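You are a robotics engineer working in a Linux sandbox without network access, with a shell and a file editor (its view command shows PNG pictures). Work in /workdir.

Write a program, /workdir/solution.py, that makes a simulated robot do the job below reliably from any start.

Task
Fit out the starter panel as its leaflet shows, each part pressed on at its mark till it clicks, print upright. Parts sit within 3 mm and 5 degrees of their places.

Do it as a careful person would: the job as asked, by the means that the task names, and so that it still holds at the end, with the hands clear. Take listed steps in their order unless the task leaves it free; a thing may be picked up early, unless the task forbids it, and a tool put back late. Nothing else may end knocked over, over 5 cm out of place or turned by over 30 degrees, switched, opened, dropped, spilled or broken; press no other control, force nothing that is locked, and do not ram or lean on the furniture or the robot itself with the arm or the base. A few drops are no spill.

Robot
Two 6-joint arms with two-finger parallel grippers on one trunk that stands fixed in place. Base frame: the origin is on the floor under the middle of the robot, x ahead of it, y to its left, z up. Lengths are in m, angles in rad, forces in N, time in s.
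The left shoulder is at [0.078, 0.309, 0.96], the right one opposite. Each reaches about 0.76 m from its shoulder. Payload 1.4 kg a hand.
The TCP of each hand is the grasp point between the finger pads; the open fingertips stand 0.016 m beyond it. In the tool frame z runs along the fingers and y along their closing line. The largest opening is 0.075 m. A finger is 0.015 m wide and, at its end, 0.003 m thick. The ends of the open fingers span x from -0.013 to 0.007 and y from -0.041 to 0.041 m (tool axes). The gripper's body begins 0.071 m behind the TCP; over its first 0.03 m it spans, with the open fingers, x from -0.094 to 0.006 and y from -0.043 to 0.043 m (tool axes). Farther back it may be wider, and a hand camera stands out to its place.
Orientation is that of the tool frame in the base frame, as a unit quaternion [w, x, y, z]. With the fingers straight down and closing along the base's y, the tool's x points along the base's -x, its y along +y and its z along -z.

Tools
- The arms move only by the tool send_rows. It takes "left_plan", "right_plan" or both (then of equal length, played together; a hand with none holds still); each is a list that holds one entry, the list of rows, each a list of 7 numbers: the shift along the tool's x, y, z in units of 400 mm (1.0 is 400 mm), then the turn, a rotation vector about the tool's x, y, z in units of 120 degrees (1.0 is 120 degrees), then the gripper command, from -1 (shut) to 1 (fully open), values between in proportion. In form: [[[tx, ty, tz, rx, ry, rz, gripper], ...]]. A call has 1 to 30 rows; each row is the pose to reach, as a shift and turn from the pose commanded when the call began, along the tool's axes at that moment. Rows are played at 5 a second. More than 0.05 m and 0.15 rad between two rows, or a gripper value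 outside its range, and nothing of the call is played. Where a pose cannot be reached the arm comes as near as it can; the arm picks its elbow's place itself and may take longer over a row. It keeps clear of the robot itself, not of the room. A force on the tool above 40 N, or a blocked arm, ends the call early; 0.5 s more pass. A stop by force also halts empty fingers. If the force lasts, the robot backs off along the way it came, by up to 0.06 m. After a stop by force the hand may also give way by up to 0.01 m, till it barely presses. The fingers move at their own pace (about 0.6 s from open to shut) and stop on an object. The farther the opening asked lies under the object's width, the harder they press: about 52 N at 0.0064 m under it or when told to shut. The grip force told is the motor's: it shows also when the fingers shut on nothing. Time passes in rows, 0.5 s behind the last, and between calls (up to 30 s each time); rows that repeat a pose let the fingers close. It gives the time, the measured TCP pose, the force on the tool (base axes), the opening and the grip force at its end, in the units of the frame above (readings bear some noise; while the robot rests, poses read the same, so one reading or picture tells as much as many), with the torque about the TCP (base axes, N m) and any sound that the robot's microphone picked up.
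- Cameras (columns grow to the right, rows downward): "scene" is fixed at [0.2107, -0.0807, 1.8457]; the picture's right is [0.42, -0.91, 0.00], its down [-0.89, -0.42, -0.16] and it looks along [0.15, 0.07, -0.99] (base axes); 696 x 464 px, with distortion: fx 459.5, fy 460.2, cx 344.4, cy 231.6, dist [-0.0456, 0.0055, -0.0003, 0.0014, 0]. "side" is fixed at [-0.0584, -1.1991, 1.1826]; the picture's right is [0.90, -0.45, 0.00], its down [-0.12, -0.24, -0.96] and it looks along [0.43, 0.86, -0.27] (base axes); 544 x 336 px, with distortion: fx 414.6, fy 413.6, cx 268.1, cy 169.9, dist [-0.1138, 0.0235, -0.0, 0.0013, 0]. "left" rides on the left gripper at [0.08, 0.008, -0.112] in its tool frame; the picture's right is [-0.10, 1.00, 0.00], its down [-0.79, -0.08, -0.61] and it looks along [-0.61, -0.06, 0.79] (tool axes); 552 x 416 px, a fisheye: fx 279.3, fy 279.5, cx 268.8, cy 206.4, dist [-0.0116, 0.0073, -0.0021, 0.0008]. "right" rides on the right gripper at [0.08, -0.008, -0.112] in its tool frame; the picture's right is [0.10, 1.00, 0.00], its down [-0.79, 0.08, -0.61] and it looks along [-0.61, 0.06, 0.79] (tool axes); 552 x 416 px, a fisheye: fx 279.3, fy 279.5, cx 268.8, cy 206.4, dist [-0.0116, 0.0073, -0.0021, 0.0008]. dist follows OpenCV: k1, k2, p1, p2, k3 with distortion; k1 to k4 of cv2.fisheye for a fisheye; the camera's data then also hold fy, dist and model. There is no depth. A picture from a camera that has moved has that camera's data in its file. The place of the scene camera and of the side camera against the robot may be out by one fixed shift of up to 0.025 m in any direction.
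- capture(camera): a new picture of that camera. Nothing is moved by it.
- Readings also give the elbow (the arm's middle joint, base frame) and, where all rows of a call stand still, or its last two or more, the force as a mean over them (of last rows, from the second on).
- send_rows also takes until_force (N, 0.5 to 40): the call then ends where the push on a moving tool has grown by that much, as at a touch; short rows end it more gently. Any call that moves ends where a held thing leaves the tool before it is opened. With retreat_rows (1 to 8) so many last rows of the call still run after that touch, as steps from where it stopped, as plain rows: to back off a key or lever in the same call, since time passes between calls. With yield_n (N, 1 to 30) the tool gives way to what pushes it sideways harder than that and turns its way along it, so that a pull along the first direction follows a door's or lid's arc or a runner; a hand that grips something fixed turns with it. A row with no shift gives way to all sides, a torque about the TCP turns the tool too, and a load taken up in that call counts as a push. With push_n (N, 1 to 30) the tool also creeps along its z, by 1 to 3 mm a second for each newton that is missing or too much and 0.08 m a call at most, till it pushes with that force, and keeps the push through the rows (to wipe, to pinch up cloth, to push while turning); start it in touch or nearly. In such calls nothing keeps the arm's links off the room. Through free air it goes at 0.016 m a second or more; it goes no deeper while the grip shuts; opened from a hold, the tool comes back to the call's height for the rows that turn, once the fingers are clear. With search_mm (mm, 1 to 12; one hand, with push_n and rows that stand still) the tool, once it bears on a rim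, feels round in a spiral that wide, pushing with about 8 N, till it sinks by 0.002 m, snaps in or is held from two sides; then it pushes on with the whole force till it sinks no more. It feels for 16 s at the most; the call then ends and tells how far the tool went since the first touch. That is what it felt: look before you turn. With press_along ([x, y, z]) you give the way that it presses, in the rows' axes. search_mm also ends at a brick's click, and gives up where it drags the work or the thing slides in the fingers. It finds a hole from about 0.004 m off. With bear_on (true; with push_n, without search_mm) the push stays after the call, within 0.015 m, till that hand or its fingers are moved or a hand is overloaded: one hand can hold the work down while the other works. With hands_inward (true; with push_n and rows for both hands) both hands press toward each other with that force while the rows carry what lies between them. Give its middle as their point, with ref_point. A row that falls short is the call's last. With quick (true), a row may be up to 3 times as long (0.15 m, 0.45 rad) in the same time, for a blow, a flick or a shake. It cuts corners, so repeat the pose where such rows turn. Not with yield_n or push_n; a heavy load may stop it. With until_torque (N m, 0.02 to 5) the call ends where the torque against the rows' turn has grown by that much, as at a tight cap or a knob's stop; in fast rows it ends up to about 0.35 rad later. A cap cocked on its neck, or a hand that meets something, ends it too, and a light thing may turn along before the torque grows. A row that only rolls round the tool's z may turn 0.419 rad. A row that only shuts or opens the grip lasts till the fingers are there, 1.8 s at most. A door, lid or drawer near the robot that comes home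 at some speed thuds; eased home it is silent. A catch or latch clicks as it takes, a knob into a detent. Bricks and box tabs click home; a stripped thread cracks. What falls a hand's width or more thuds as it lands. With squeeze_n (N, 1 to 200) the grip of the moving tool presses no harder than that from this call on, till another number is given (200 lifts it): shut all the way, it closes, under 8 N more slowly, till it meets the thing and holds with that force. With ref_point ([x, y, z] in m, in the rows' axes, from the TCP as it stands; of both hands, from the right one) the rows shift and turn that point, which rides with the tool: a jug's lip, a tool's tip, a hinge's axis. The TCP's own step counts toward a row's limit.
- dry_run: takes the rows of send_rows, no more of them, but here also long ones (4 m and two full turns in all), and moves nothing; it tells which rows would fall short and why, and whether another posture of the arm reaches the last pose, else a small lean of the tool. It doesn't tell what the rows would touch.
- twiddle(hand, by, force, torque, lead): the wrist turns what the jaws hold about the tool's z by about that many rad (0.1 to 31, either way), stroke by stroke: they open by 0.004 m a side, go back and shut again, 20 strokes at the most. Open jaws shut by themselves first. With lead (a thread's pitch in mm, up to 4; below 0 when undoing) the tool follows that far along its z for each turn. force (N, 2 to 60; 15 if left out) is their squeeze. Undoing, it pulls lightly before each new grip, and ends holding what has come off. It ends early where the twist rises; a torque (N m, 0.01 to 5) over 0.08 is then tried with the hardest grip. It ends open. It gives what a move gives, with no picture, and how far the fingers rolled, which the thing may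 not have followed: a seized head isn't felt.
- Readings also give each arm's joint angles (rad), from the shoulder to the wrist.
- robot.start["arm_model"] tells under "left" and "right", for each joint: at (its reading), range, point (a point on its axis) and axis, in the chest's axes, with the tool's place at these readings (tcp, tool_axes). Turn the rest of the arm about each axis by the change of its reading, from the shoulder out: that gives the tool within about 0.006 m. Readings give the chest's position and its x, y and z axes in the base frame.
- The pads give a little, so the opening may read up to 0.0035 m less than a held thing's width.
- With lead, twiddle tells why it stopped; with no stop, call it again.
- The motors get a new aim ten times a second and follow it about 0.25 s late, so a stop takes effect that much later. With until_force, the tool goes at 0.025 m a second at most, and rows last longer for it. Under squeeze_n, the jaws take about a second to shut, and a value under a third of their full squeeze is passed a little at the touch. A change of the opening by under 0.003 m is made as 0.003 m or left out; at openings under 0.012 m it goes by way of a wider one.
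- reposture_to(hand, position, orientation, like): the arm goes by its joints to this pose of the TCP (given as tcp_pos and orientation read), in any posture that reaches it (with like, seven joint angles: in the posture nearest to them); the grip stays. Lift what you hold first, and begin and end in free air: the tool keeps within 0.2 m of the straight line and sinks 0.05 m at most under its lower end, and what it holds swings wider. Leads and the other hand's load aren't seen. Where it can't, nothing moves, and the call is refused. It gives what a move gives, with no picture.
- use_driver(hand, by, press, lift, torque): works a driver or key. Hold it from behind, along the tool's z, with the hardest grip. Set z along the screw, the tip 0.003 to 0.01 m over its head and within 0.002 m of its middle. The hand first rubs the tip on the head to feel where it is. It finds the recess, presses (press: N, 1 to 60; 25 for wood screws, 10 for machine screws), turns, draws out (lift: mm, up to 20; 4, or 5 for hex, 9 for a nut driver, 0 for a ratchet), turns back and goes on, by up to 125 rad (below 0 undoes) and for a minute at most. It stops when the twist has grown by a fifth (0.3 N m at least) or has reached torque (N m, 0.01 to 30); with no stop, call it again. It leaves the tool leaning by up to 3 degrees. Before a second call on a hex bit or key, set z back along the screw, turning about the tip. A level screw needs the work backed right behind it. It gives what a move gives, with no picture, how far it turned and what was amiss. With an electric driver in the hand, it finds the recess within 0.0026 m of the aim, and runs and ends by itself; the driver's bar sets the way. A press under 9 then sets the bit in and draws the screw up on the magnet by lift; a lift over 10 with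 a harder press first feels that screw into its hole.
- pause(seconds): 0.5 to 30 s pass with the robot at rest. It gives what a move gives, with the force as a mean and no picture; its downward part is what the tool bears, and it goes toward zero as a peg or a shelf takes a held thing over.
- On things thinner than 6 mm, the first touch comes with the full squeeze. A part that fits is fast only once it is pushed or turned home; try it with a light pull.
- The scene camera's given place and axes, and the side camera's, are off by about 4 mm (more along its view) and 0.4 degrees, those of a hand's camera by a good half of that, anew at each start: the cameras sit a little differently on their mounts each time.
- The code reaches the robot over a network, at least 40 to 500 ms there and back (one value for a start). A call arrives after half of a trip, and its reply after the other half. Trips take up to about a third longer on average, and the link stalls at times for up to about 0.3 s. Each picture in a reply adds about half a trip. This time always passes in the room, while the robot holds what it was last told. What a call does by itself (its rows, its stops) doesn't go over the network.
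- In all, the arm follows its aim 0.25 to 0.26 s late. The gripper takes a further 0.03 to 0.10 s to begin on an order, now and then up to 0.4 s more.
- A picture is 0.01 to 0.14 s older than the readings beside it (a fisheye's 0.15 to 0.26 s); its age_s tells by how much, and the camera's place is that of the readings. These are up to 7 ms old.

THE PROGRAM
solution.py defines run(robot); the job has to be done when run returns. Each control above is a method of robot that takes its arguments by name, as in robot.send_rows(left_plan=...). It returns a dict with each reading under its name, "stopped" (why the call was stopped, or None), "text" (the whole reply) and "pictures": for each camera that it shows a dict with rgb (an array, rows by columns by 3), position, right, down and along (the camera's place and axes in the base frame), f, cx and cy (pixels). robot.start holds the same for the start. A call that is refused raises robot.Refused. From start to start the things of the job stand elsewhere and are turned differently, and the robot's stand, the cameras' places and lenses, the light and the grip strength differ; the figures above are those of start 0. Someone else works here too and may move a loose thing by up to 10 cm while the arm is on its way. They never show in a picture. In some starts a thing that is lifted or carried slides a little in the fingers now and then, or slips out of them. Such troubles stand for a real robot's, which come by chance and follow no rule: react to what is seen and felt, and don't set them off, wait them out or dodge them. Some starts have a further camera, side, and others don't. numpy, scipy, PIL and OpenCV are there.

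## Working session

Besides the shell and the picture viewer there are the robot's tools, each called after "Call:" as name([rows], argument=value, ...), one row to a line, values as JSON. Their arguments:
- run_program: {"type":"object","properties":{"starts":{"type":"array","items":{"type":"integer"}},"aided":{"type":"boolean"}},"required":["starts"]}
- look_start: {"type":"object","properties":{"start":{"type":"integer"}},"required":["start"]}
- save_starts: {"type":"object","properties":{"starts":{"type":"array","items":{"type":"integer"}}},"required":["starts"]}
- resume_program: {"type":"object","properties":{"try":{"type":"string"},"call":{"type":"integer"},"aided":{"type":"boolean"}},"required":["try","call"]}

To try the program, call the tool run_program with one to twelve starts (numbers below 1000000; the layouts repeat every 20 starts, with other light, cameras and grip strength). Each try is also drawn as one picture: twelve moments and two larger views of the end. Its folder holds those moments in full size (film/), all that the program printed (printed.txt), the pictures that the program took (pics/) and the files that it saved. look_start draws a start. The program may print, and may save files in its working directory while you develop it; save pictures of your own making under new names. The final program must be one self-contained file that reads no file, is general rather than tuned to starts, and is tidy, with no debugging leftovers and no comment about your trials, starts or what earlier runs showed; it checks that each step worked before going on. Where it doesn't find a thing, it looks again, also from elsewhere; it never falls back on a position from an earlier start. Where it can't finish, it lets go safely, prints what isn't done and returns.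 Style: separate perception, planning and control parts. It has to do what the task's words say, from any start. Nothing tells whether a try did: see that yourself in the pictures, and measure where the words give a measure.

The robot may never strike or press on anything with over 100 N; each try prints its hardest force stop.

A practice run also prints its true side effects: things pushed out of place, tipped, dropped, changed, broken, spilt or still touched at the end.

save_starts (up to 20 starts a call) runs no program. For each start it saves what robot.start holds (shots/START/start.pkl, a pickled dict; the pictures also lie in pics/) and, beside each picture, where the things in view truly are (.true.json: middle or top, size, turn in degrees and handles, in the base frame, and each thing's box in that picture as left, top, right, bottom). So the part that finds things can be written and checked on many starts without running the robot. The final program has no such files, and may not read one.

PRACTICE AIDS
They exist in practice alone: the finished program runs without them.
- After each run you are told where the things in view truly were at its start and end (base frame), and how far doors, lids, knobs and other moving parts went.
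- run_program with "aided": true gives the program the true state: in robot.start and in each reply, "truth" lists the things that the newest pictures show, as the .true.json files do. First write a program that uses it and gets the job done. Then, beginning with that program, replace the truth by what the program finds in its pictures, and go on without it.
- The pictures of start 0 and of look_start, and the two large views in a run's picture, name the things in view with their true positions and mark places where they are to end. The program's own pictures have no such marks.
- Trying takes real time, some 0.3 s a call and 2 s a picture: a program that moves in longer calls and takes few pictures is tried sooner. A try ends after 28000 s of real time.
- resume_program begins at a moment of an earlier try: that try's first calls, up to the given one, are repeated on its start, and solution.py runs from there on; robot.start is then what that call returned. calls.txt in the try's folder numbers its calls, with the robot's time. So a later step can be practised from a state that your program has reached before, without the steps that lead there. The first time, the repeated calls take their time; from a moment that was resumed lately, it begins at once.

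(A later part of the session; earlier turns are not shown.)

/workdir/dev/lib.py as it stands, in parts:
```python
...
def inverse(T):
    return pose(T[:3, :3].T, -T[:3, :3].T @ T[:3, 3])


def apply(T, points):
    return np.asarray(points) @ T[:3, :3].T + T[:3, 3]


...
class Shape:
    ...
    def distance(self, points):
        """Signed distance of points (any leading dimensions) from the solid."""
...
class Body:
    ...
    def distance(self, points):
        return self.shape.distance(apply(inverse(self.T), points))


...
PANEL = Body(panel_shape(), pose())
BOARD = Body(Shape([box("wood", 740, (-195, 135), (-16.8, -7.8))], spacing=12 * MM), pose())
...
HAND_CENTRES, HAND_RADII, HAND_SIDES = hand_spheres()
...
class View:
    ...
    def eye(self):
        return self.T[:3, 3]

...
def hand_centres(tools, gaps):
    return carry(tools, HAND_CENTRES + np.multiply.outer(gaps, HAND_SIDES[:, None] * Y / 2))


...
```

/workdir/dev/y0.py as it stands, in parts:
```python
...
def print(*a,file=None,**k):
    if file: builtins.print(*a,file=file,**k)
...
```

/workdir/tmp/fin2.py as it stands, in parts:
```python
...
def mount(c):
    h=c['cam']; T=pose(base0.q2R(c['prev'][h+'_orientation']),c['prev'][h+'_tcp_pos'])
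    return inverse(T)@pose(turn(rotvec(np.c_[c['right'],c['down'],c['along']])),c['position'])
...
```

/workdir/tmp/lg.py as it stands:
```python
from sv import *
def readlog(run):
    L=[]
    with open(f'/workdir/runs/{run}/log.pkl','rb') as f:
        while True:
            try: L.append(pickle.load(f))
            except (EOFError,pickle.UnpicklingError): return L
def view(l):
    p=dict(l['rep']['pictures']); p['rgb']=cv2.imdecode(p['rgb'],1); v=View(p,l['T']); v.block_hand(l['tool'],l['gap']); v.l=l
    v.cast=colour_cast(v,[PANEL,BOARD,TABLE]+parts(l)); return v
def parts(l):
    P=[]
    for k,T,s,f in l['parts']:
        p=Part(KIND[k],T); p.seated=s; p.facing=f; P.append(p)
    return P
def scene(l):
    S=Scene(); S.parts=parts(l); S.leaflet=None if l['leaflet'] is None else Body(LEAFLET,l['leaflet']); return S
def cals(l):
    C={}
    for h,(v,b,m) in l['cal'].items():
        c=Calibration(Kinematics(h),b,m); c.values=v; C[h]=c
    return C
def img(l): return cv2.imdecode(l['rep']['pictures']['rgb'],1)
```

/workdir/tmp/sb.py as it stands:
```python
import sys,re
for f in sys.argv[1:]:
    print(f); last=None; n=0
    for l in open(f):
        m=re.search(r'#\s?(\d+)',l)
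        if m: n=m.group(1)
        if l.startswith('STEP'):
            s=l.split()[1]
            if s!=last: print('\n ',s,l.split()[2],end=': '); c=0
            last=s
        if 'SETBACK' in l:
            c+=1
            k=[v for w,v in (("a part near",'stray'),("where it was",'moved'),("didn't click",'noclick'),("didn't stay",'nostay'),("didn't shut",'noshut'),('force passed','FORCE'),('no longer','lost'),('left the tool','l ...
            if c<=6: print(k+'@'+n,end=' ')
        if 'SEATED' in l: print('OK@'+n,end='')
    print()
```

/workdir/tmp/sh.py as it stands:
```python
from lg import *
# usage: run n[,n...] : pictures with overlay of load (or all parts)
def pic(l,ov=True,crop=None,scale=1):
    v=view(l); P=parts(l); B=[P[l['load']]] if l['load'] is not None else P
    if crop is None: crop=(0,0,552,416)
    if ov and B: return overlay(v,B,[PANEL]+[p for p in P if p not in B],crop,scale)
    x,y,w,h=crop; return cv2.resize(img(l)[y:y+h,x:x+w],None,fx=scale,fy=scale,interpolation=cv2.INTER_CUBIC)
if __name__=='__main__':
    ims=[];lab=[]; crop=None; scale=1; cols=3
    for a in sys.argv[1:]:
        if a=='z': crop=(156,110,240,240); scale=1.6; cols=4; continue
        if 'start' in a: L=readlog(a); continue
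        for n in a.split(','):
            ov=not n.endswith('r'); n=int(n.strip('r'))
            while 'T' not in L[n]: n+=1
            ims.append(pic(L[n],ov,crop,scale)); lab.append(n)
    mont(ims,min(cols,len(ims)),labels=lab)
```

Call:
run_program(starts=[22,20,37,4], aided=true)

```text
start 22: the program ran to its end; ended at 1680 s after 1114 calls; force stops 0; side effects: sp blue is still touched; picture: runs/013_start22/film.png
truly, at the start (base frame, m): wide breaker middle [0.552, 0.113, 0.752], turned 0.0 degrees; narrow breaker middle [0.458, 0.275, 0.766], turned -90.0 degrees; narrow breaker middle [0.338, 0.275, 0.766], turned -90.0 degrees; blue timer middle [0.458, 0.218, 0.764], turned -90.0 degrees; relay socket middle [0.338, 0.212, 0.744], turned -90.0 degrees; end stop middle [0.243, -0.357, 0.734], turned 106.0 degrees; rail contactor middle [0.338, 0.135, 0.768], turned -90.0 degrees; overload relay middle [0.473, -0.23, 0.765], turned -90.0 degrees; grey terminal middle [0.383, -0.215, 0.75], turned -90.0 degrees; grey terminal middle [0.383, -0.315, 0.75], turned -90.0 degrees; grey terminal middle [0.298, -0.215, 0.75], turned -90.0 degrees; blue terminal middle [0.383, -0.365, 0.75], turned -90.0 degrees; green terminal middle [0.26, -0.267, 0.735], turned -65.0 degrees; end stop middle [0.222, -0.158, 0.734], turned 176.0 degrees; orange relay middle [0.469, -0.422, 0.739], turned -93.0 degrees; black contact block middle [0.392, -0.455, 0.736], turned -77.0 degrees
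truly, at the end (base frame, m): wide breaker middle [0.465, 0.007, 0.774], turned -89.0 degrees; narrow breaker middle [0.466, -0.046, 0.774], turned -89.0 degrees; narrow breaker middle [0.338, 0.275, 0.766], turned -90.0 degrees; blue timer middle [0.465, -0.067, 0.772], turned -91.0 degrees; relay socket middle [0.465, -0.092, 0.752], turned -90.0 degrees; end stop middle [0.465, -0.111, 0.753], turned -90.0 degrees; rail contactor middle [0.321, 0.012, 0.776], turned -90.0 degrees; overload relay middle [0.321, -0.035, 0.773], turned -91.0 degrees; grey terminal middle [0.321, -0.075, 0.758], turned -90.0 degrees; grey terminal middle [0.321, -0.087, 0.758], turned -90.0 degrees; grey terminal middle [0.298, -0.215, 0.75], turned -90.0 degrees; blue terminal middle [0.321, -0.101, 0.765], turned -90.0 degrees; green terminal middle [0.26, -0.267, 0.735], turned -75.0 degrees; end stop middle [0.222, -0.158, 0.734], turned 177.0 degrees; orange relay middle [0.469, -0.422, 0.739], turned -93.0 degrees; black contact block middle [0.392, -0.455, 0.736], turned -77.0 degrees
.F..1...F3. cap 1114 calls 55 min

start 20: the program ran to its end; ended at 1592 s after 1006 calls; force stops 0; side effects: none; picture: runs/013_start20/film.png
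truly, at the start (base frame, m): wide breaker middle [0.648, 0.147, 0.752], turned 0.0 degrees; narrow breaker middle [0.558, 0.275, 0.766], turned -90.0 degrees; narrow breaker middle [0.438, 0.275, 0.766], turned -90.0 degrees; blue timer middle [0.558, 0.218, 0.764], turned -90.0 degrees; relay socket middle [0.417, 0.317, 0.744], turned 99.0 degrees; end stop middle [0.441, -0.429, 0.732], turned -90.0 degrees; rail contactor middle [0.438, 0.135, 0.768], turned -90.0 degrees; overload relay middle [0.573, -0.23, 0.765], turned -90.0 degrees; grey terminal middle [0.325, -0.218, 0.735], turned 109.0 degrees; grey terminal middle [0.492, -0.205, 0.735], turned 113.0 degrees; grey terminal middle [0.414, -0.208, 0.735], turned 19.0 degrees; blue terminal middle [0.355, -0.363, 0.735], turned 0.0 degrees; green terminal middle [0.347, -0.292, 0.735], turned 0.0 degrees; end stop middle [0.398, -0.315, 0.745], turned -90.0 degrees; orange relay middle [0.611, -0.31, 0.739], turned -18.0 degrees; black contact block middle [0.523, -0.463, 0.736], turned -7.0 degrees
truly, at the end (base frame, m): wide breaker middle [0.555, 0.132, 0.755], turned 5.0 degrees; narrow breaker middle [0.565, -0.046, 0.774], turned -90.0 degrees; narrow breaker middle [0.565, -0.028, 0.774], turned -90.0 degrees; blue timer middle [0.565, -0.066, 0.772], turned -89.0 degrees; relay socket middle [0.565, -0.091, 0.752], turned 91.0 degrees; end stop middle [0.441, -0.432, 0.731], turned -90.0 degrees; rail contactor middle [0.421, 0.012, 0.776], turned -90.0 degrees; overload relay middle [0.421, -0.035, 0.773], turned -89.0 degrees; grey terminal middle [0.421, -0.065, 0.759], turned -89.0 degrees; grey terminal middle [0.46, -0.3, 0.75], turned 90.0 degrees; grey terminal middle [0.414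, -0.207, 0.735], turned 15.0 degrees; blue terminal middle [0.355, -0.362, 0.735], turned -4.0 degrees; green terminal middle [0.348, -0.291, 0.735], turned -5.0 degrees; end stop middle [0.565, -0.111, 0.754], turned -91.0 degrees; orange relay middle [0.611, -0.31, 0.739], turned -20.0 degrees; black contact block middle [0.523, -0.463, 0.736], turned -7.0 degrees
F.11..... cap 1006 calls 55 min

start 37: the program ran to its end; ended at 1651 s after 1193 calls; force stops 0; side effects: sp green is still touched; picture: runs/013_start37/film.png
truly, at the start (base frame, m): wide breaker middle [0.557, 0.226, 0.752], turned 0.0 degrees; narrow breaker middle [0.458, 0.375, 0.766], turned -90.0 degrees; narrow breaker middle [0.338, 0.375, 0.766], turned -90.0 degrees; blue timer middle [0.471, 0.45, 0.736], turned 90.0 degrees; relay socket middle [0.338, 0.312, 0.744], turned -90.0 degrees; end stop middle [0.223, -0.005, 0.734], turned -17.0 degrees; rail contactor middle [0.338, 0.235, 0.768], turned -90.0 degrees; overload relay middle [0.473, -0.13, 0.765], turned -90.0 degrees; grey terminal middle [0.383, -0.115, 0.75], turned -90.0 degrees; grey terminal middle [0.383, -0.215, 0.75], turned -90.0 degrees; grey terminal middle [0.228, 0.099, 0.735], turned 119.0 degrees; blue terminal middle [0.233, -0.101, 0.735], turned -95.0 degrees; green terminal middle [0.242, -0.21, 0.735], turned 116.0 degrees; end stop middle [0.261, -0.288, 0.734], turned 0.0 degrees; orange relay middle [0.423, -0.352, 0.73], turned 72.0 degrees; black contact block middle [0.51, -0.204, 0.745], turned 170.0 degrees
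truly, at the end (base frame, m): wide breaker middle [0.366, 0.373, 0.766], turned 0.0 degrees; narrow breaker middle [0.465, 0.072, 0.774], turned -89.0 degrees; narrow breaker middle [0.465, 0.054, 0.774], turned -90.0 degrees; blue timer middle [0.465, 0.034, 0.772], turned -89.0 degrees; relay socket middle [0.465, 0.008, 0.752], turned -90.0 degrees; end stop middle [0.223, -0.005, 0.734], turned -18.0 degrees; rail contactor middle [0.321, 0.111, 0.776], turned -90.0 degrees; overload relay middle [0.321, 0.065, 0.773], turned -89.0 degrees; grey terminal middle [0.321, 0.026, 0.758], turned -90.0 degrees; grey terminal middle [0.321, 0.013, 0.758], turned 91.0 degrees; grey terminal middle [0.315, -0.164, 0.735], turned 16.0 degrees; blue terminal middle [0.321, 0.0, 0.758], turned 90.0 degrees; green terminal middle [0.28, -0.277, 0.78], turned -110.0 degrees; end stop middle [0.465, -0.01, 0.753], turned 90.0 degrees; orange relay middle [0.423, -0.352, 0.73], turned 72.0 degrees; black contact block middle [0.51, -0.204, 0.745], turned 170.0 degrees
F2.....1F..2 cap 1193 calls 55 min

start 4: the program ran to its end; ended at 1571 s after 1181 calls; force stops 0; side effects: sp green is still touched; picture: runs/013_start4/film.png
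truly, at the start (base frame, m): wide breaker middle [0.458, 0.19, 0.766], turned -90.0 degrees; narrow breaker middle [0.458, 0.325, 0.766], turned -90.0 degrees; narrow breaker middle [0.338, 0.325, 0.766], turned -90.0 degrees; blue timer middle [0.436, 0.4, 0.736], turned 90.0 degrees; relay socket middle [0.323, 0.408, 0.733], turned -83.0 degrees; end stop middle [0.253, -0.22, 0.734], turned -81.0 degrees; rail contactor middle [0.338, 0.185, 0.768], turned -90.0 degrees; overload relay middle [0.473, -0.18, 0.765], turned -90.0 degrees; grey terminal middle [0.383, -0.165, 0.75], turned -90.0 degrees; grey terminal middle [0.383, -0.265, 0.75], turned -90.0 degrees; grey terminal middle [0.231, -0.172, 0.735], turned 147.0 degrees; blue terminal middle [0.286, -0.375, 0.734], turned -90.0 degrees; green terminal middle [0.319, -0.159, 0.735], turned -66.0 degrees; end stop middle [0.243, -0.269, 0.734], turned -117.0 degrees; orange relay middle [0.485, -0.407, 0.73], turned -62.0 degrees; black contact block middle [0.473, -0.258, 0.745], turned -90.0 degrees
truly, at the end (base frame, m): wide breaker middle [0.465, 0.059, 0.774], turned -90.0 degrees; narrow breaker middle [0.465, 0.004, 0.774], turned -92.0 degrees; narrow breaker middle [0.466, 0.023, 0.774], turned -91.0 degrees; blue timer middle [0.466, -0.017, 0.772], turned -90.0 degrees; relay socket middle [0.326, 0.253, 0.744], turned 79.0 degrees; end stop middle [0.465, -0.06, 0.753], turned -91.0 degrees; rail contactor middle [0.321, 0.062, 0.776], turned -89.0 degrees; overload relay middle [0.322, 0.015, 0.774], turned -90.0 degrees; grey terminal middle [0.322, -0.025, 0.758], turned -90.0 degrees; grey terminal middle [0.321, -0.013, 0.758], turned -90.0 degrees; grey terminal middle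 [0.321, -0.039, 0.758], turned -90.0 degrees; blue terminal middle [0.322, -0.052, 0.758], turned -90.0 degrees; green terminal middle [0.318, -0.07, 0.77], turned -89.0 degrees; end stop middle [0.243, -0.269, 0.734], turned -116.0 degrees; orange relay middle [0.485, -0.407, 0.73], turned -62.0 degrees; black contact block middle [0.473, -0.258, 0.745], turned -90.0 degrees
...3F....1.2 cap 1181 calls 55 min
```

```bash
cd /workdir; rm -rf runs/013*/pics; python tmp/sb.py runs/013*/out.txt; grep -h "SETBACK\|END\|MISSING\|Error" runs/013*/out.txt | sed 's/.*SETBACK/SB/' | cut -c1-150
```

```text
runs/013_start20/out.txt

  0 wide: moved@77 ?@102 ?@144 ?@168 
  1 narrow: OK@227
  2 narrow: left@254 OK@328
  3 timer: ?@406 OK@474
  4 relay: OK@628
  5 end: OK@672
  6 contactor: OK@715
  7 overload: OK@796
  8 grey: OK@874
  9 grey: noclick@996 
runs/013_start22/out.txt

  0 wide: OK@137
  1 narrow: moved@142 moved@162 moved@183 moved@203 
  2 narrow: OK@238
  3 timer: OK@283
  4 relay: left@290 OK@370
  5 end: OK@445
  6 contactor: OK@481
  7 overload: OK@518
  8 grey: ?@562 ?@594 ?@622 ?@659 
  9 grey: ?@700 noclick@826 ?@871 OK@992
  10 grey: OK@1053
  11 blue: 
runs/013_start37/out.txt

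  0 wide: ?@101 moved@117 ?@199 ?@217 
  1 narrow: moved@223 moved@235 OK@284
  2 narrow: OK@318
  3 timer: OK@448
  4 relay: OK@488
  5 end: OK@562
  6 grey: OK@634
  7 overload: ?@670 OK@717
  8 grey: ?@753 ?@786 ?@813 ?@840 
  9 grey: OK@880
  10 grey: OK@936
  11 blue: noclick@1040 ?@1118 OK@1178
  12 green: 
runs/013_start4/out.txt

  0 wide: OK@109
  1 narrow: OK@143
  2 narrow: OK@215
  3 timer: ?@244 ?@263 ?@284 OK@365
  4 relay: ?@397 ?@427 ?@458 ?@494 
  5 end: OK@570
  6 contactor: OK@616
  7 overload: OK@656
  8 grey: OK@715
  9 grey: ?@782 OK@844
  10 grey: OK@904
  11 blue: moved@907 noclick@1025 OK@1099
  12 green: 
f1.6 f0.7 f3.0 f3.8 f1.1 f1.4 f1.0 f5.8 f5.5 f0.9 f0.9 f2.7 f4.0 f1.3 f2.1 f4.4 f2.2 f3.3 f3.5 f2.6 f2.9 f1.3 f0.9 f2.1 f1.3 f1.8 f2.2 f4.0 f2.8 f1.9 
SB the wide breaker isn't where it was
SB the wide breaker doesn't show in the hand as it was taken
SB something is in the way of the right hand
SB something is in the way of the right hand
SB the right arm fell short: stopped in row 8 (right hand): the held thing left the tool; the commanded pose is now the measured one
SB something is in the way of the right hand
SB the grey terminal didn't click
END calls 1006 cpu 138
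f2.8 f0.5 f4.6 f1.6 f3.2 f1.4 f1.1 f0.8 f5.2 f2.0 f2.5 f1.6 f1.7 f5.3 f0.9 f1.6 f3.2 f1.1 f1.1 f4.6 f1.7 f1.3 f4.0 f5.0 f3.0 f0.8 f3.0 f1.6 f3.2 f1.3 
SB the narrow breaker isn't where it was
SB the narrow breaker isn't where it was
SB the narrow breaker isn't where it was
SB the narrow breaker isn't where it was
SB the right arm fell short: stopped in row 8 (right hand): the held thing left the tool; the commanded pose is now the measured one
SB the grey terminal doesn't show in the hand as it was taken
SB the grey terminal doesn't show in the hand as it was taken
SB the grey terminal doesn't show in the hand as it was taken
SB the grey terminal doesn't show in the hand as it was taken
SB something is in the way of the left hand
SB the grey terminal didn't click
SB something is in the way of the left hand
END calls 1114 cpu 142
f1.9 f2.9 f2.3 f0.9 f2.5 f0.7 f1.7 f1.2 f2.1 f1.0 f1.0 f1.2 f0.9 f1.0 f1.6 f0.7 f2.5 f2.2 f2.0 f3.3 f0.6 f2.3 f0.8 f3.7 f0.7 f2.7 f2.5 f1.6 f2.0 f1.4 
SB something is in the way of the left hand
SB the wide breaker isn't where it was
SB something is in the way of the left hand
SB something is in the way of the left hand
SB the narrow breaker isn't where it was
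SB the wide breaker near the narrow breaker isn't where it was
SB something is in the way of the right hand
SB the grey terminal doesn't show in the hand as it was taken
SB the grey terminal doesn't show in the hand as it was taken
SB the grey terminal doesn't show in the hand as it was taken
SB the grey terminal doesn't show in the hand as it was taken
SB the blue terminal didn't click
SB something is in the way of the left hand
END calls 1193 cpu 251
f3.9 f4.3 f1.7 f1.4 f2.4 f1.3 f1.8 f0.9 f1.7 f2.8 f1.1 f2.1 f0.9 f1.7 f1.4 f3.4 f0.5 f4.0 f2.9 f2.2 f2.5 f1.1 f1.2 f2.1 f2.7 f3.1 f1.5 f5.7 f1.0 f1.1 
SB something is in the way of the left hand
SB something is in the way of the left hand
SB something is in the way of the left hand
SB the relay socket doesn't show in the hand as it was taken
SB the relay socket doesn't show in the hand as it was taken
SB the relay socket doesn't show in the hand as it was taken
SB the relay socket doesn't show in the hand as it was taken
SB something is in the way of the left hand
SB the blue terminal isn't where it was
SB the blue terminal didn't click
END calls 1181 cpu 189
```

```bash
cd /workdir; head -120 runs/013_start4/out.txt | cut -c1-220
```

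```text
f3.9 f4.3 f1.7 f1.4 f2.4 f1.3 f1.8 f0.9 f1.7 f2.8 f1.1 f2.1 f0.9 f1.7 f1.4 f3.4 f0.5 f4.0 f2.9 f2.2 f2.5 f1.1 f1.2 f2.1 f2.7 f3.1 f1.5 f5.7 f1.0 f1.1 f1.8 MISSING []
STEP 0 wide breaker left press cost 3.0 at [-190.2   65.    29. ] up [0. 0. 1.] z [ 0.  0. -1.] pad [ 0.   0.  56.6] y [0. 1. 0.] # 73 cpu 30 min 3
f2.2 f2.0     #77 m0.80 e1.0      confirm wide breaker 0.76 moved 0.4 0.4
f0.9 1.0     #79 m0.76 e0.7      confirm wide breaker 0.66 moved 0.1 0.3
f1.3 1.3    gap 44.8 of 44.6
f1.2     #83 m0.82 e1.1      load ['0.79'] [ 0.5 -0.  -0.3 -0.  -0.9  2.5] chi 52
   then True 2.4 [-57.8  72.    0.4] z [ 0. -0. -1.]
f2.7     #85 m0.85 e2.4      load ['0.80'] [-0.1 -0.1  0.4  2.9 -0.9  1.9] chi 8
   goal [-0.4  0.   0.   0.   0.   0. ] leeway 0.1
f4.2 4.2 2.8 1.2     #89 m0.77 e1.3      load ['0.75'] [-0.   0.1 -0.  -1.1 -4.9 -1.7] chi 5
   at [-1.3  0.6 -1.4 -1.1 -0.5 -2. ] 2.0
2.0 1.3 1.0 0.8 0.6     #94 m0.76 e1.1      load ['0.74'] [ 0.  -0.  -0.  -0.8 -2.2 -0.8] chi 1
   at [ 0.7 -0.8  0.6 -4.3  1.2 18.9] 1.2
1.0 0.5     #96 m0.76 e0.6      load ['0.75'] [ 0.1  0.  -0.1  0.  -2.4  0.1] chi 1
   at [ 0.3  0.1  0.6 -4.6  0.7  8.7] 0.4
   snug False
    #98 m0.78 e1.1      load ['0.75'] [-0.2 -0.1  0.5  4.1  2.6 -0.5] chi 12
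   F5 [  0.8  -0.4   6.7 -15.1   3.9   3.6]
    #100 m0.79 e0.8      load ['0.76'] [ 0.   0.  -0.1 -0.9 -1.6 -2.5] chi 2
   F10 [  0.8  -0.4   4.9 -15.5   3.9   4.4]
    #102 m0.77 e1.4      load ['0.74'] [-0.   0.  -0.  -2.5 -2.7 -2. ] chi 2
   F15 [  0.9  -0.4   3.9 -14.9   4.    5. ]
    #104 m0.77 e0.5      load ['0.73'] [ 0.2 -0.   0.   2.3 10.1  1.5] chi 6
   F20 [  0.6  -0.4   3.3 -15.9   7.5   4.5]
   !! 105 {'heard': 'snap'} None
   click at [ -0.   -0.1 -20. ]
f1.7     #109 m0.84 e0.8      confirm wide breaker 0.71 moved 1.2 1.1
   SEATED wide breaker [ -0.   -0.1  -0.7 -15.2  11.2   3.5]
STEP 1 narrow breaker left press cost 5.2 at [-325.6  -55.1   29.2] up [-0. -0.  1.] z [ 0.1 -0.  -1. ] pad [ 0.   0.  56.6] y [0. 1. 0.] # 109 cpu 32 min 5
f1.4     #111 m0.77 e2.8      confirm narrow breaker 0.72 moved 1.0 0.1
f0.3 0.3     #113 m0.79 e1.4      confirm narrow breaker 0.66 moved 0.6 0.1
f0.9 0.9    gap 44.5 of 44.6
f0.1     #117 m0.72 e1.5      load ['0.85'] [-0.3  0.1 -0.1 -3.3 -1.6  8.2] chi 44
   then True 4.1 [-22.   72.    0.4] z [ 0.1 -0.  -1. ]
f10.9     #119 m0.82 e2.3      load ['0.68'] [ 0.5 -0.1  0.2  0.7 -9.9 -0.5] chi 33
   goal [0.4 0.  0.  0.  0.  0. ] leeway 0.1
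f2.1 2.1     #121 m0.77 e1.0      load ['0.69'] [-0.1 -0.1 -0.2  2.9 12.6  0.1] chi 8
   at [ 0.1 -0.9 -2.9 -2.1  3.9  0.3] 3.1
3.7 2.7 1.5 0.8 0.4     #126 m0.74 e1.2      load ['0.67'] [-0.1  0.1 -0.4 -1.2 20.9  1.5] chi 27
   at [ 0.   1.4  3.   4.1 23.2 -8.5] 1.5
1.6 1.6 0.7     #129 m0.74 e0.6      load ['0.68'] [  0.4   0.1  -0.2   2.8 -22.   -0.4] chi 17
   at [  0.2  -0.7  -0.4 -16.4 -11.9  -5.8] 0.9
0.8 0.5     #131 m0.74 e0.8      load ['0.70'] [ 0.1 -0.   0.1  0.5  6.6 -6.5] chi 5
   at [ -1.    0.3  -0.3 -12.   -1.   -5.7] 1.0
   snug False
    #134 m0.75 e1.8      load ['0.68'] [-0.3 -0.2  0.5  4.2  5.5 -0.7] chi 3
   F5 [ -0.4  -0.5   6.2 -20.7   1.   -4.7]
    #136 m0.75 e1.5      load ['0.66'] [-0.2 -0.1  0.4  2.7  6.5 -1.4] chi 2
   F10 [ -0.4  -0.6   4.9 -21.5   3.5  -4.2]
    #138 m0.76 e1.7      load ['0.67'] [-0.2 -0.1  0.3  2.   9.7 -0.9] chi 2
   F15 [ -0.6  -0.7   3.4 -22.9   7.5  -3.7]
   !! 139 {'heard': 'snap'} None
   click at [ -0.  -0. -15.]
f2.8     #143 m0.82 e1.5      confirm narrow breaker 0.60 moved 1.0 1.8
   SEATED narrow breaker [ -1.1  -0.3  -0.1 -23.4  19.1 -10.8]
STEP 2 narrow breaker left press cost 5.5 at [-325.5   65.1   29.4] up [-0.  0.  1.] z [ 0.1  0.  -1. ] pad [ 0.   0.  56.6] y [0. 1. 0.] # 143 cpu 35 min 7
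f3.4     #145 m0.69 e2.2      confirm narrow breaker 0.73 moved 1.3 0.4
f1.2 1.2     #147 m0.82 e1.1      confirm narrow breaker 0.64 moved 0.5 0.3
f1.7 1.7 0.9    gap 44.5 of 44.6
f0.5     #152 m0.70 e0.6      load ['0.81'] [-0.7 -0.1 -0.4  1.5 -5.8 -9.6] chi 217
   then True 4.8 [-3.8 72.   0.4] z [ 0.1  0.  -1. ]
f4.5     #155 m0.82 e1.9      load ['0.70'] [-0.  -0.1 -0.   1.6  1.3 -1.1] chi 2
   goal [0. 0. 0. 0. 0. 0.] leeway 0.1
f1.8 1.6     #157 m0.78 e2.8      load ['0.70'] [-0.3 -0.1  0.7  5.6 33.2  2. ] chi 13
   at [ -2.1  -2.4  -2.5 -10.6  42.3  -5.5] 4.4
5.2 1.2 1.0 2.1 3.3 0.8     #164 m0.77 e1.3      load ['0.73'] [-0.2  0.   0.2 -2.8  7.   1.6] chi 2
   at [  3.1   4.    4.1 -15.3  -0.3  -3.1] 3.4
2.6 0.9 2.1 2.6 1.2 1.7     #171 m0.78 e0.9      load ['0.69'] [  0.6  -0.   -0.6   1.6 -37.5  -4.2] chi 30
   at [  1.   -0.7  -0.3 -27.6 -29.6  -2.3] 1.8
1.9 0.8 1.1 1.4 1.3 1.7     #178 m0.75 e1.1      load ['0.73'] [ 0.   0.1 -0.4 -2.6 19.   1.9] chi 15
   at [  0.1   3.2   2.5   9.6   9.8 -11.4] 2.6
   snug False
    #180 m0.76 e2.9      load ['0.71'] [  0.6   0.   -0.3   0.1 -17.2  -6.2] chi 27
   F5 [-0.2  2.5  8.1  2.  -1.5 -6.2]
    #182 m0.76 e1.9      load ['0.71'] [ 0.1  0.  -0.2 -1.8 -2.5 -1.3] chi 0
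   F10 [-0.4  2.   6.9  0.7 -0.7 -6.3]
    #184 m0.76 e2.2      load ['0.72'] [ 0.1  0.  -0.2 -2.7 -0.6 -2.2] chi 0
   F15 [-0.4  2.   6.9  1.7 -0.6 -5.4]
    #186 m0.76 e2.4      load ['0.72'] [ 0.1  0.1 -0.1 -1.1 -0.4 -1.5] chi 0
   F20 [-0.5  2.1  6.9  1.8 -1.2 -4.5]
f2.6 2.9 1.6     #189 m0.75 e0.9      load ['0.66'] [-0.3  0.  -0.  -2.2  9.7  1. ] chi 7
   at [-0.6  0.5 -1.7 -4.4  5.3 -0.7] 1.9
2.9 2.1 1.0 0.8 0.6     #194 m0.77 e1.0      load ['0.68'] [ 0.3  0.  -0.4 -3.3 -8.  -2.3] chi 2
   at [  1.7  -1.    1.2  -8.7   1.6 -10.4] 2.0
1.9 0.7     #196 m0.77 e1.1      load ['0.68'] [ 0.1  0.  -0.   1.2  2.  -3. ] chi 1
   at [ 0.5 -0.1  1.5 -4.8  7.1 -8.6] 0.8
0.7 1.0 1.4 1.3 1.4 0.9     #203 m0.73 e5.3      load ['0.68'] [-0.4 -0.2  0.5  3.3 -7.8  2.9] chi 4
   at [ -0.7  -2.9   2.7  -3.5   7.  -18.4] 4.2
   snug False
    #206 m0.75 e2.0      load ['0.72'] [-0.2 -0.1  0.3  0.4 -0.3  0.2] chi 0
   F5 [ -0.4  -3.5   7.  -11.9   5.7 -18.6]
    #208 m0.76 e3.0      load ['0.70'] [-0.2 -0.1  0.4  3.2  6.  -0.4] chi 2
   F10 [ -0.1  -1.4   6.   -4.1   8.5 -17. ]
    #210 m0.76 e3.1      load ['0.71'] [-0.  -0.   0.1 -0.1  9.3 -1.5] chi 1
   F15 [ -0.2  -1.2   2.3  -4.9  11.2 -16.8]
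   !! 211 {'heard': 'snap'} None
   click at [ -0.   -0.1 -15. ]
f1.6     #215 m0.83 e2.3      confirm narrow breaker 0.64 moved 0.6 2.7
   SEATED narrow breaker [ -0.6  -0.3  -0.1  -6.8   0.4 -47.2]
STEP 3 timer left down cost 8.6 at [-401.9   45.8   -5.7] up [ 1. -0. -0.] z [-0. -0. -1.] pad [ 0.   0.  56.3] y [ 0. -1. -0.] # 215 cpu 40 min 10
f1.6     #217 m0.89 e1.9      confirm timer 0.81 moved 6.0 7.4
f2.1 2.1     #219 m0.92 e1.3      confirm timer 0.88 moved 1.4 0.3
f2.6 2.6 1.6 1.6 2.1 1.8 1.4    gap 44.5 of 44.6
f4.8     #228 m0.79 e0.3      load ['0.89'] [ 0.4  0.1 -0.4  3.   1.4 -5.6] chi 45
   then False 7.7 [-254.6  -17.6    3.1] z [ 0. -0. -1.]
f1.7 f1.8 1.8     #231 m0.98 e1.2      load ['0.93'] [ 0.1 -0.  -0.3  1.7 -5.3  0.2] chi 4
   at [ 0.8 -1.   1.2  0.5 -2.4 -0.5] 1.7
f0.6     #237 m0.98 e1.3      confirm timer 0.89 moved 1.0 1.5
STEP 3 timer left down cost 8.2 at [-283.3   -5.8    3.2] up [1. 0. 0.] z [ 0.4 -0.2 -0.9] pad [ 0.   0.  56.3] y [ 0. -1. -0.] # 237 cpu 42 min 11
f0.8     #239 m0.70 e1.3      confirm timer 0.83 moved 0.4 0.2
f4.1 4.2 4.1 3.9 3.8     #244 m0.72 e1.8      confirm timer 0.82 moved 0.2 0.2
f15.4 15.8 16.0 15.7 15.6   SETBACK something is in the way of the left hand
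  SEARCH [-283.3   -5.6    3.3] []
f4.9     #250 m0.72 e1.2f7.2     #252 m0.75 e2.9f1.1     #254 m0.81 e1.2f2.4     #256 m0.73 e1.1f0.8     #258 m0.60 e0.8      confirm contactor 0.72 moved 0.3 0.2
      confirm relay socket 0.79 moved 0.2 0.3
      confirm timer 0.72 moved 1.5 0.2
STEP 3 timer left down cost 13.7 at [-281.9   -5.6    3.1] up [1. 0. 0.] z [ 0.4 -0.2 -0.9] pad [ 0.   0.  56.3] y [ 0. -1. -0.] # 258 cpu 45 min 12
f1.7     #260 m0.69 e0.9      confirm timer 0.82 moved 0.5 0.2
f3.2 3.3 2.9     #263 m0.72 e1.3      confirm timer 0.83 moved 0.1 0.1
f13.8 14.0 14.1 13.9 13.8   SETBACK something is in the way of the left hand
```

```bash
cd /workdir; grep -h -B2 "in the way" runs/013*/out.txt | cut -c1-200
```

```text
f1.7 f4.2     #142 m0.86 e1.5      confirm wide breaker 0.75 moved 1.3 0.6
f2.9 2.8     #144 m0.84 e1.6      confirm wide breaker 0.72 moved 0.5 0.3
f13.0 13.0 14.0 13.8 13.6   SETBACK something is in the way of the right hand
--
f3.8 f4.4     #166 m0.92 e0.7      confirm wide breaker 0.78 moved 0.4 0.5
f2.6 2.6     #168 m0.81 e1.0      confirm wide breaker 0.68 moved 0.6 0.3
f11.9 11.9 12.5 14.5 11.4   SETBACK something is in the way of the right hand
--
    #406 m0.85 e2.2      load ['0.65'] [ 0.3 -0.   0.   1.1 51.6 -1.2] chi 20
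   F20 [ -3.7  -0.1   3.8 -14.9  62.3 -10. ]
f9.3 9.9 9.7 9.6 9.4   SETBACK something is in the way of the right hand
--
    #700 m0.85 e2.8      load ['0.96'] [-0.   0.  -0.  -0.2  0.   0.2] chi 0
   F25 [-2.  -0.4 -1.6 -1.5 23.6  6.5]
f8.0 8.1 8.1 8.3 8.1   SETBACK something is in the way of the left hand
--
    #871 m0.87 e3.8      load ['0.00', '0.00', '0.00'] [0. 0. 0. 0. 0. 0.] chi 0
   F30 [-1.5 -0.6 -1.7 -4.  24.7 -9.9]
f10.3 10.4 10.4 10.3 10.3   SETBACK something is in the way of the left hand
--
f2.0     #99 m0.47 e1.8      confirm wide breaker 0.65 moved 1.7 0.5
f1.5 1.5     #101 m0.45 e1.5      confirm wide breaker 0.62 moved 0.8 0.2
f11.5 11.8 11.5 11.4 11.2   SETBACK something is in the way of the left hand
--
f3.8     #197 m0.43 e1.7      confirm wide breaker 0.68 moved 0.6 0.4
f0.9 1.0     #199 m0.37 e0.0      confirm wide breaker 0.62 moved 0.6 0.2
f9.2 9.4 9.2 8.8 8.8   SETBACK something is in the way of the left hand
--
f0.7     #215 m0.43 e2.7      confirm wide breaker 0.65 moved 0.8 0.4
f0.7 0.8     #217 m0.50 e1.6      confirm wide breaker 0.61 moved 2.5 0.3
f7.9 8.1 8.1 7.7 7.6   SETBACK something is in the way of the left hand
--
    #670 m0.84 e1.4      load ['0.79'] [-0.  -0.   0.  -0.3 -0.7  0.4] chi 0
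   F30 [ 0.5 -0.1  3.8 -6.5 -2.2 14.1]
f14.1 14.3 14.3 14.2 14.2   SETBACK something is in the way of the right hand
--
    #1118 m0.86 e3.3      load ['0.76'] [-0.1 -0.1 -0.3  2.5 -7.9 -3.4] chi 1
   F30 [  0.1  -0.4   0.2   4.5 -44.   18.2]
f8.0 8.0 7.0 7.0 6.9   SETBACK something is in the way of the left hand
--
f0.8     #239 m0.70 e1.3      confirm timer 0.83 moved 0.4 0.2
f4.1 4.2 4.1 3.9 3.8     #244 m0.72 e1.8      confirm timer 0.82 moved 0.2 0.2
f15.4 15.8 16.0 15.7 15.6   SETBACK something is in the way of the left hand
--
f1.7     #260 m0.69 e0.9      confirm timer 0.82 moved 0.5 0.2
f3.2 3.3 2.9     #263 m0.72 e1.3      confirm timer 0.83 moved 0.1 0.1
f13.8 14.0 14.1 13.9 13.8   SETBACK something is in the way of the left hand
--
f2.8     #279 m0.69 e0.8      confirm timer 0.82 moved 0.4 0.2
f4.3 4.5 4.4 4.4 4.5     #284 m0.71 e0.7      confirm timer 0.84 moved 0.3 0.1
f14.4 14.7 15.0 14.8 14.8   SETBACK something is in the way of the left hand
--
    #782 m0.83 e2.4      load ['0.68'] [-0.2 -0.   0.1 -0.5 -4.5  0.1] chi 0
   F20 [  2.6  -0.2   4.1 -14.6 -40.7  14.7]
f9.5 9.6 8.5 8.3 8.1   SETBACK something is in the way of the left hand
```

```bash
cd /workdir; python tmp/sh.py 013_start4 244r 013_start20 144r,168r 013_start37 101r,199r,217r; cat > tmp/q1.py <<'EOF'
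from lg import *
np.set_printoptions(precision=1,formatter={'float':lambda x:'%6.1f'%x})
def show(L,a,b):
    for l in L[a:b+1]:
        r=l['rep']
        for k in ('follow','nudge'):
            if k in l:
                h,q0,q1,aim,q=l[k]
                print(l['n'],k[0],'want',(q1-q0)*1000,'got',(q-q0)*1000,'aim-q',(aim-q)*1000,'F',np.array(r[h+'_wrist_force']),r.get('heard',''))
    print('  tcp',r.get(h+'_tcp_pos'),'q',q.round(2).tolist())
if __name__=='__main__':
    for s in sys.argv[1:]:
        if 'start' in s: L=readlog(s); print(s); continue
        show(L,*map(int,s.split(',')))
EOF
python tmp/q1.py 013_start4 238,248 013_start20 143,148 013_start37 100,105
```

```text
013_start4
238 f want [-159.8  348.3 -392.9  415.2 -361.4 -227.5] got [-160.3  346.5 -390.7  408.9 -359.1 -230.9] aim-q [  -4.2   20.0  -16.5   20.8  -14.9  -10.0] F [  -7.8   -2.7    0.9] 
240 f want [  -3.9   82.6    8.5  -83.8   -3.2    1.7] got [  -4.0   79.6   13.3  -72.2   -5.5   -1.3] aim-q [  -4.6   21.6    7.9  -27.7   -8.8    8.6] F [  -3.1   -1.5    3.5] 
241 n want [  -2.8    0.0    0.0  -16.8    0.0    0.0] got [  -0.4   -0.8   -0.8    0.4   -0.3   -0.0] aim-q [  -7.3   -4.0    0.3  -33.2   -1.7    0.2] F [  -0.1   -0.3   -0.2] 
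242 n want [   0.0    0.0    0.0  -16.2    6.0    4.1] got [   0.0   -0.2   -0.2   -0.1    1.9   -0.3] aim-q [   1.6   -4.7   -0.3  -34.6   13.4   17.7] F [  -3.4   -0.2    0.6] 
243 n want [   0.0    0.0    0.0  -15.7    5.0    4.5] got [  -0.0    0.2   -0.1   -0.6    0.3   -0.0] aim-q [   1.7   -5.0   -0.4  -36.2   16.5   20.3] F [   0.8    0.7    1.1] 
245 f want [  -3.4   38.7   -6.1  -48.0    4.2    3.2] got [  -6.4   15.6  -11.1    5.9  -12.9   -0.9] aim-q [  -0.9   41.6   -8.6  -69.9   26.4   14.7] F [  -8.2   -2.0    9.1] 
246 n want [   0.0   27.1    0.0  -48.8   14.5    0.0] got [   0.0    1.4    0.1    1.5   -2.7    0.0] aim-q [   1.6   44.3   -0.5  -66.5   26.5    0.2] F [  -3.2   -0.1    8.0] 
247 n want [   0.0   25.6    0.0  -50.0   17.2    0.0] got [  -0.0   -0.0    0.4   -1.6    0.3   -0.1] aim-q [   1.7   46.8   -0.8  -67.0   28.7    0.3] F [  -3.3   -0.5    9.2] 
248 n want [   0.0   25.4    0.0  -49.3   16.9    0.0] got [  -0.0    0.1    0.0   -0.2    0.3   -0.0] aim-q [   1.7   48.9   -0.4  -70.2   30.9    0.2] F [  -3.7   -0.9   10.2] 
  tcp [0.3937, 0.3037, 0.7571] q [-0.27, 1.0, 1.49, 1.06, 1.21, 0.72]
013_start20
143 f want [  -6.6   63.0   17.6  -85.1   -0.9   14.6] got [  -3.4   63.1   17.3  -86.0    1.3   17.5] aim-q [  -9.3   23.5   16.2  -19.8   -5.7   11.4] F [   1.0    0.3    3.2] 
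145 f want [  -1.3   24.6    6.9  -26.8    1.1   -2.4] got [  -0.6    4.8   -0.3  -10.0   -2.7    0.1] aim-q [  -2.5   43.4   23.1  -37.6    5.6  -11.0] F [  -2.8   -1.0    6.6] 
146 n want [   0.0   22.1    0.0   -8.7    9.0   -4.0] got [   0.7    0.1    0.2   -7.7    3.5   -0.2] aim-q [  -0.6   45.6   -1.0  -21.7   15.1  -18.3] F [  -6.3   -4.5    5.1] 
147 n want [   0.0   21.5    0.0    0.0    7.9   -4.0] got [  -0.1    2.1   -2.7    0.4   -0.0   -1.5] aim-q [   0.2   45.5    1.9   -3.2   20.0  -19.4] F [  -8.8   -6.7    5.3] 
148 n want [   0.0   21.1    0.0    0.0    7.5    0.0] got [  -0.1    0.7   -0.6    0.3   -1.0    0.1] aim-q [   0.2   49.0   -0.1   -3.2   23.2   -0.1] F [ -13.6   -9.9    5.9] 
  tcp [0.5422, 0.1173, 0.7999] q [0.63, 1.16, 0.92, 0.3, 1.14, -0.44]
013_start37
100 f want [  -2.7  105.0   28.4 -139.9  -12.3   12.3] got [  -2.6  104.4   25.6 -140.5  -12.9   21.2] aim-q [  -3.6   16.2   13.0  -15.7  -18.0    6.5] F [   0.5    0.2    3.9] 
102 f want [  -3.4   45.3   10.9  -53.0   -1.4   -6.1] got [  -8.3   20.7    4.5  -31.7  -26.4   -7.5] aim-q [   0.3   40.3   16.3  -37.7   17.4  -10.3] F [  -1.8    0.7    9.1] 
103 n want [   0.0   29.3    0.0  -11.4   17.5   -7.6] got [  -2.2    3.0   -0.7   -2.0   -4.4   -0.9] aim-q [   3.1   42.1   -0.9  -25.6   36.5  -18.4] F [  -5.9   -0.3    9.1] 
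104 n want [   4.8   24.4    0.0   -7.1   28.3   -5.2] got [   0.0    0.6    0.3   -2.0   -0.2    0.0] aim-q [  12.1   42.1   -1.9  -23.8   45.7  -19.4] F [  -6.7    1.0   10.1] 
105 n want [   4.8   23.6    0.0   -5.6   28.6   -5.0] got [   0.0    0.4    0.7   -2.0    0.9   -0.1] aim-q [  14.6   44.0   -2.3  -24.8   47.3  -21.6] F [  -6.0    1.8   11.3] 
  tcp [0.4373, 0.2984, 0.7923] q [-0.29, 0.52, 2.19, 0.09, 0.63, -1.15]
```

View /workdir/tmp/a.png

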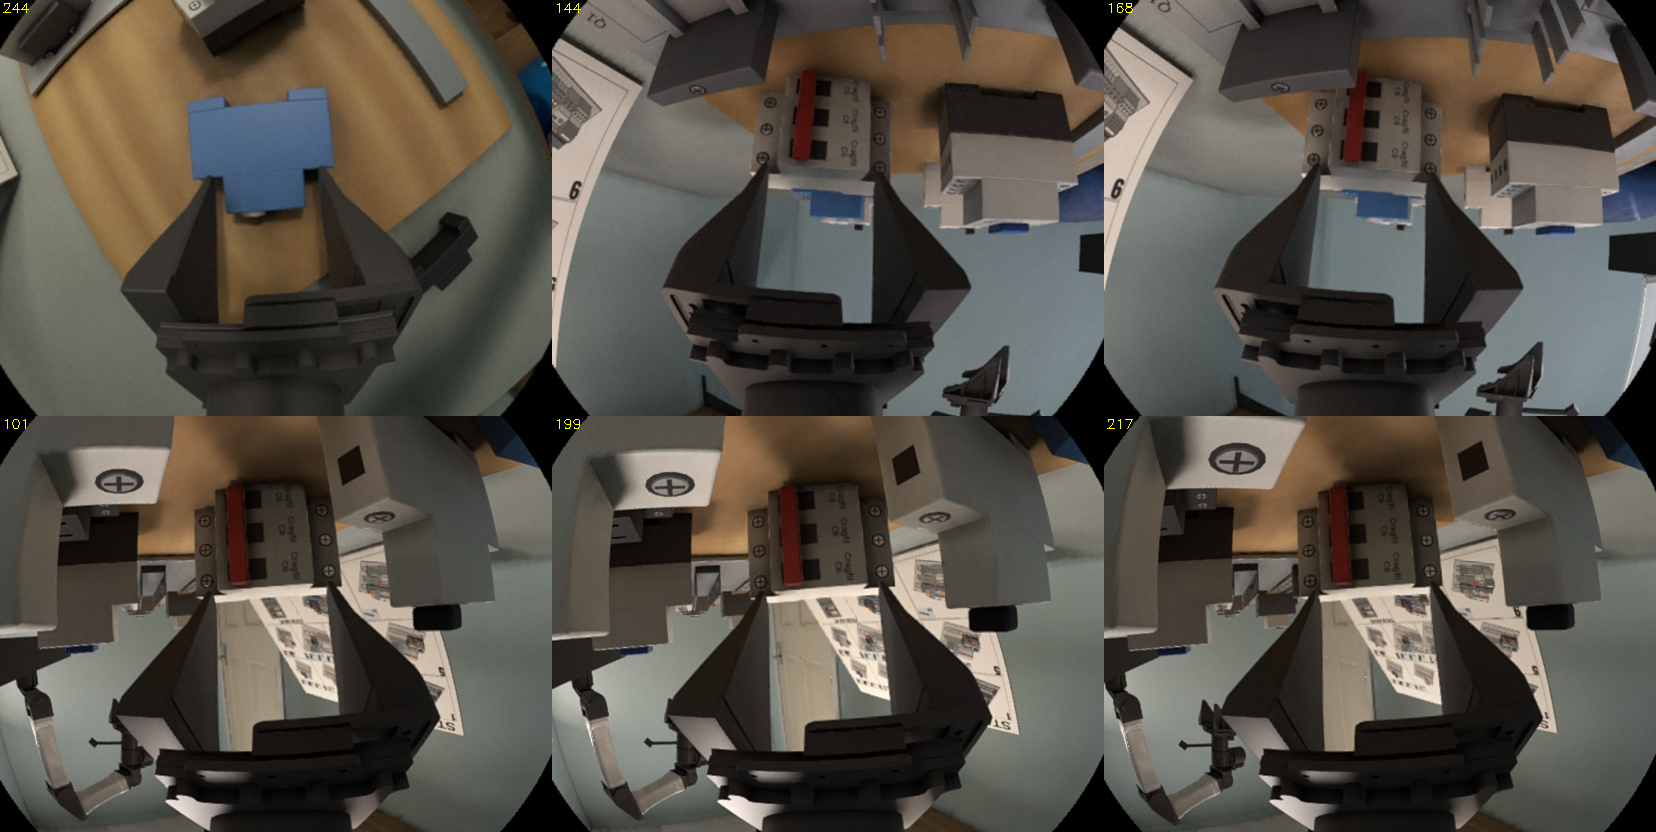

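```bash
cd /workdir; cat > tmp/q2.py <<'EOF'
from lg import *
np.set_printoptions(precision=1,formatter={'float':lambda x:'%6.1f'%x})
def near(L,n):
    k=n
    while 'T' not in L[k]: k-=1
    l=L[k]; h=l['cam']; c=cals(l)[h]; S=scene(l); e=L[n].get('nudge') or L[n].get('follow'); q=e[4] if e else l['q']
    tool=l['tool']@inverse(c.tool(l['q']))@c.tool(q); print(n,h,'tool z',tool[:3,2].round(2).tolist(),'cam in tool',c.mount[:3,3]*1000)
    C=hand_centres(tool[None],np.array([l['gap']]))[0]; out=[]
    for i,b in enumerate([PANEL,BOARD]+S.parts):
        if i-2==l['load']: continue
        d=b.distance(C)-HAND_RADII; j=d.argmin()
        if d[j]<.022:
            g=np.array([(b.distance(C[j]+1e-5*a)-b.distance(C[j]))/1e-5 for a in np.eye(3)]); P=C[j]-g*b.distance(C[j])
            print('    ',getattr(getattr(b,'kind',0),'name',['panel','board'][i%2]),'%.1f'%(d[j]*1000),'sphere',HAND_CENTRES[j]*1000,'pt in tool',apply(inverse(tool),P)*1000,'n',g)
for s in sys.argv[1:]:
    if 'start' in s: L=readlog(s); print(s); continue
    for n in s.split(','): near(L,int(n))
EOF
python tmp/q2.py 013_start4 244,248,267,288 013_start20 145,148,172 013_start37 102,200,218
```

```text
013_start4
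244 left tool z [0.44, -0.26, -0.86] cam in tool [  80.8    9.8 -113.3]
     board 20.2 sphere [  -4.2   -1.6   14.5] pt in tool [ -15.4  -30.8   33.2] n [   0.0    0.0    1.0]
     timer 2.7 sphere [   4.4   -1.6   14.5] pt in tool [   3.0  -30.7   18.6] n [  -0.2    0.1    1.0]
248 left tool z [0.46, -0.26, -0.85] cam in tool [  80.8    9.8 -113.3]
     board 17.8 sphere [  -4.2   -1.6   14.5] pt in tool [ -14.5  -30.7   31.0] n [   0.0    0.0    1.0]
     timer 0.5 sphere [   4.4   -1.6   14.5] pt in tool [   3.9  -30.6   16.5] n [  -0.3    0.1    1.0]
267 left tool z [0.45, -0.25, -0.86] cam in tool [  80.8    9.8 -113.3]
     board 16.8 sphere [  -4.2   -1.6   14.5] pt in tool [ -13.7  -31.1   30.2] n [   0.0    0.0    1.0]
     timer 1.2 sphere [   4.4    1.6   14.5] pt in tool [   6.2   31.1   16.7] n [  -0.8    0.5    0.3]
288 left tool z [0.46, -0.26, -0.85] cam in tool [  80.9    9.8 -113.3]
     board 17.1 sphere [  -4.2   -1.6   14.5] pt in tool [ -14.1  -31.2   30.3] n [   0.0    0.0    1.0]
     timer -0.1 sphere [   4.4   -1.6   14.5] pt in tool [   4.6  -31.1   16.0] n [  -0.6    0.3    0.8]
013_start20
145 right tool z [-0.67, 0.25, -0.7] cam in tool [  78.5   -8.2 -112.0]
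     wide breaker 2.5 sphere [  -4.2    1.6   14.5] pt in tool [  -3.1   31.1   18.4] n [   0.5   -0.2    0.9]
148 right tool z [-0.67, 0.25, -0.69] cam in tool [  78.5   -8.2 -112.0]
     wide breaker 1.3 sphere [   0.1   -1.6   14.5] pt in tool [  -0.9  -31.1   17.2] n [   0.9   -0.3    0.4]
172 right tool z [-0.7, 0.19, -0.69] cam in tool [  78.6   -8.2 -112.0]
     panel 20.7 sphere [  84.0    0.0 -117.0] pt in tool [ 115.8    5.7  -89.0] n [   0.0    0.1    1.0]
     wide breaker -0.8 sphere [  -4.2    1.6   14.5] pt in tool [  -3.6   31.1   15.1] n [   0.0   -0.0    1.0]
013_start37
102 left tool z [0.7, 0.41, -0.59] cam in tool [  76.9    7.9 -107.3]
     narrow breaker 13.5 sphere [  84.0    0.0 -117.0] pt in tool [  67.0  -20.7  -93.7] n [  -1.0    0.1    0.0]
     wide breaker 1.3 sphere [   0.1    1.6   14.5] pt in tool [  -1.6   31.5   16.8] n [  -0.9   -0.5    0.0]
     narrow breaker 19.0 sphere [  -5.4   11.4  -53.0] pt in tool [  23.8   49.8  -52.8] n [   0.6    0.0    0.8]
200 left tool z [0.7, 0.4, -0.59] cam in tool [  77.0    7.8 -107.6]
     narrow breaker 12.8 sphere [  84.0    0.0 -117.0] pt in tool [  67.0  -19.4  -93.6] n [  -1.0    0.1   -0.0]
     narrow breaker 16.8 sphere [  -5.4   11.4  -53.0] pt in tool [  21.1   50.9  -54.3] n [   0.7    0.0    0.7]
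     wide breaker -0.1 sphere [  -4.2   -1.6   14.5] pt in tool [  -4.2  -31.4   16.0] n [  -0.7   -0.4    0.6]
218 left tool z [0.67, 0.45, -0.6] cam in tool [  77.0    7.8 -107.6]
     narrow breaker 6.3 sphere [  84.0    0.0 -117.0] pt in tool [  69.9  -15.9  -98.4] n [  -1.0    0.0   -0.0]
     narrow breaker 18.6 sphere [  -5.4   11.4  -53.0] pt in tool [  22.6   51.3  -55.5] n [   0.7    0.0    0.7]
     wide breaker -0.4 sphere [  -4.2   -1.6   14.5] pt in tool [  -4.9  -30.9   15.5] n [  -0.8   -0.6   -0.0]
```

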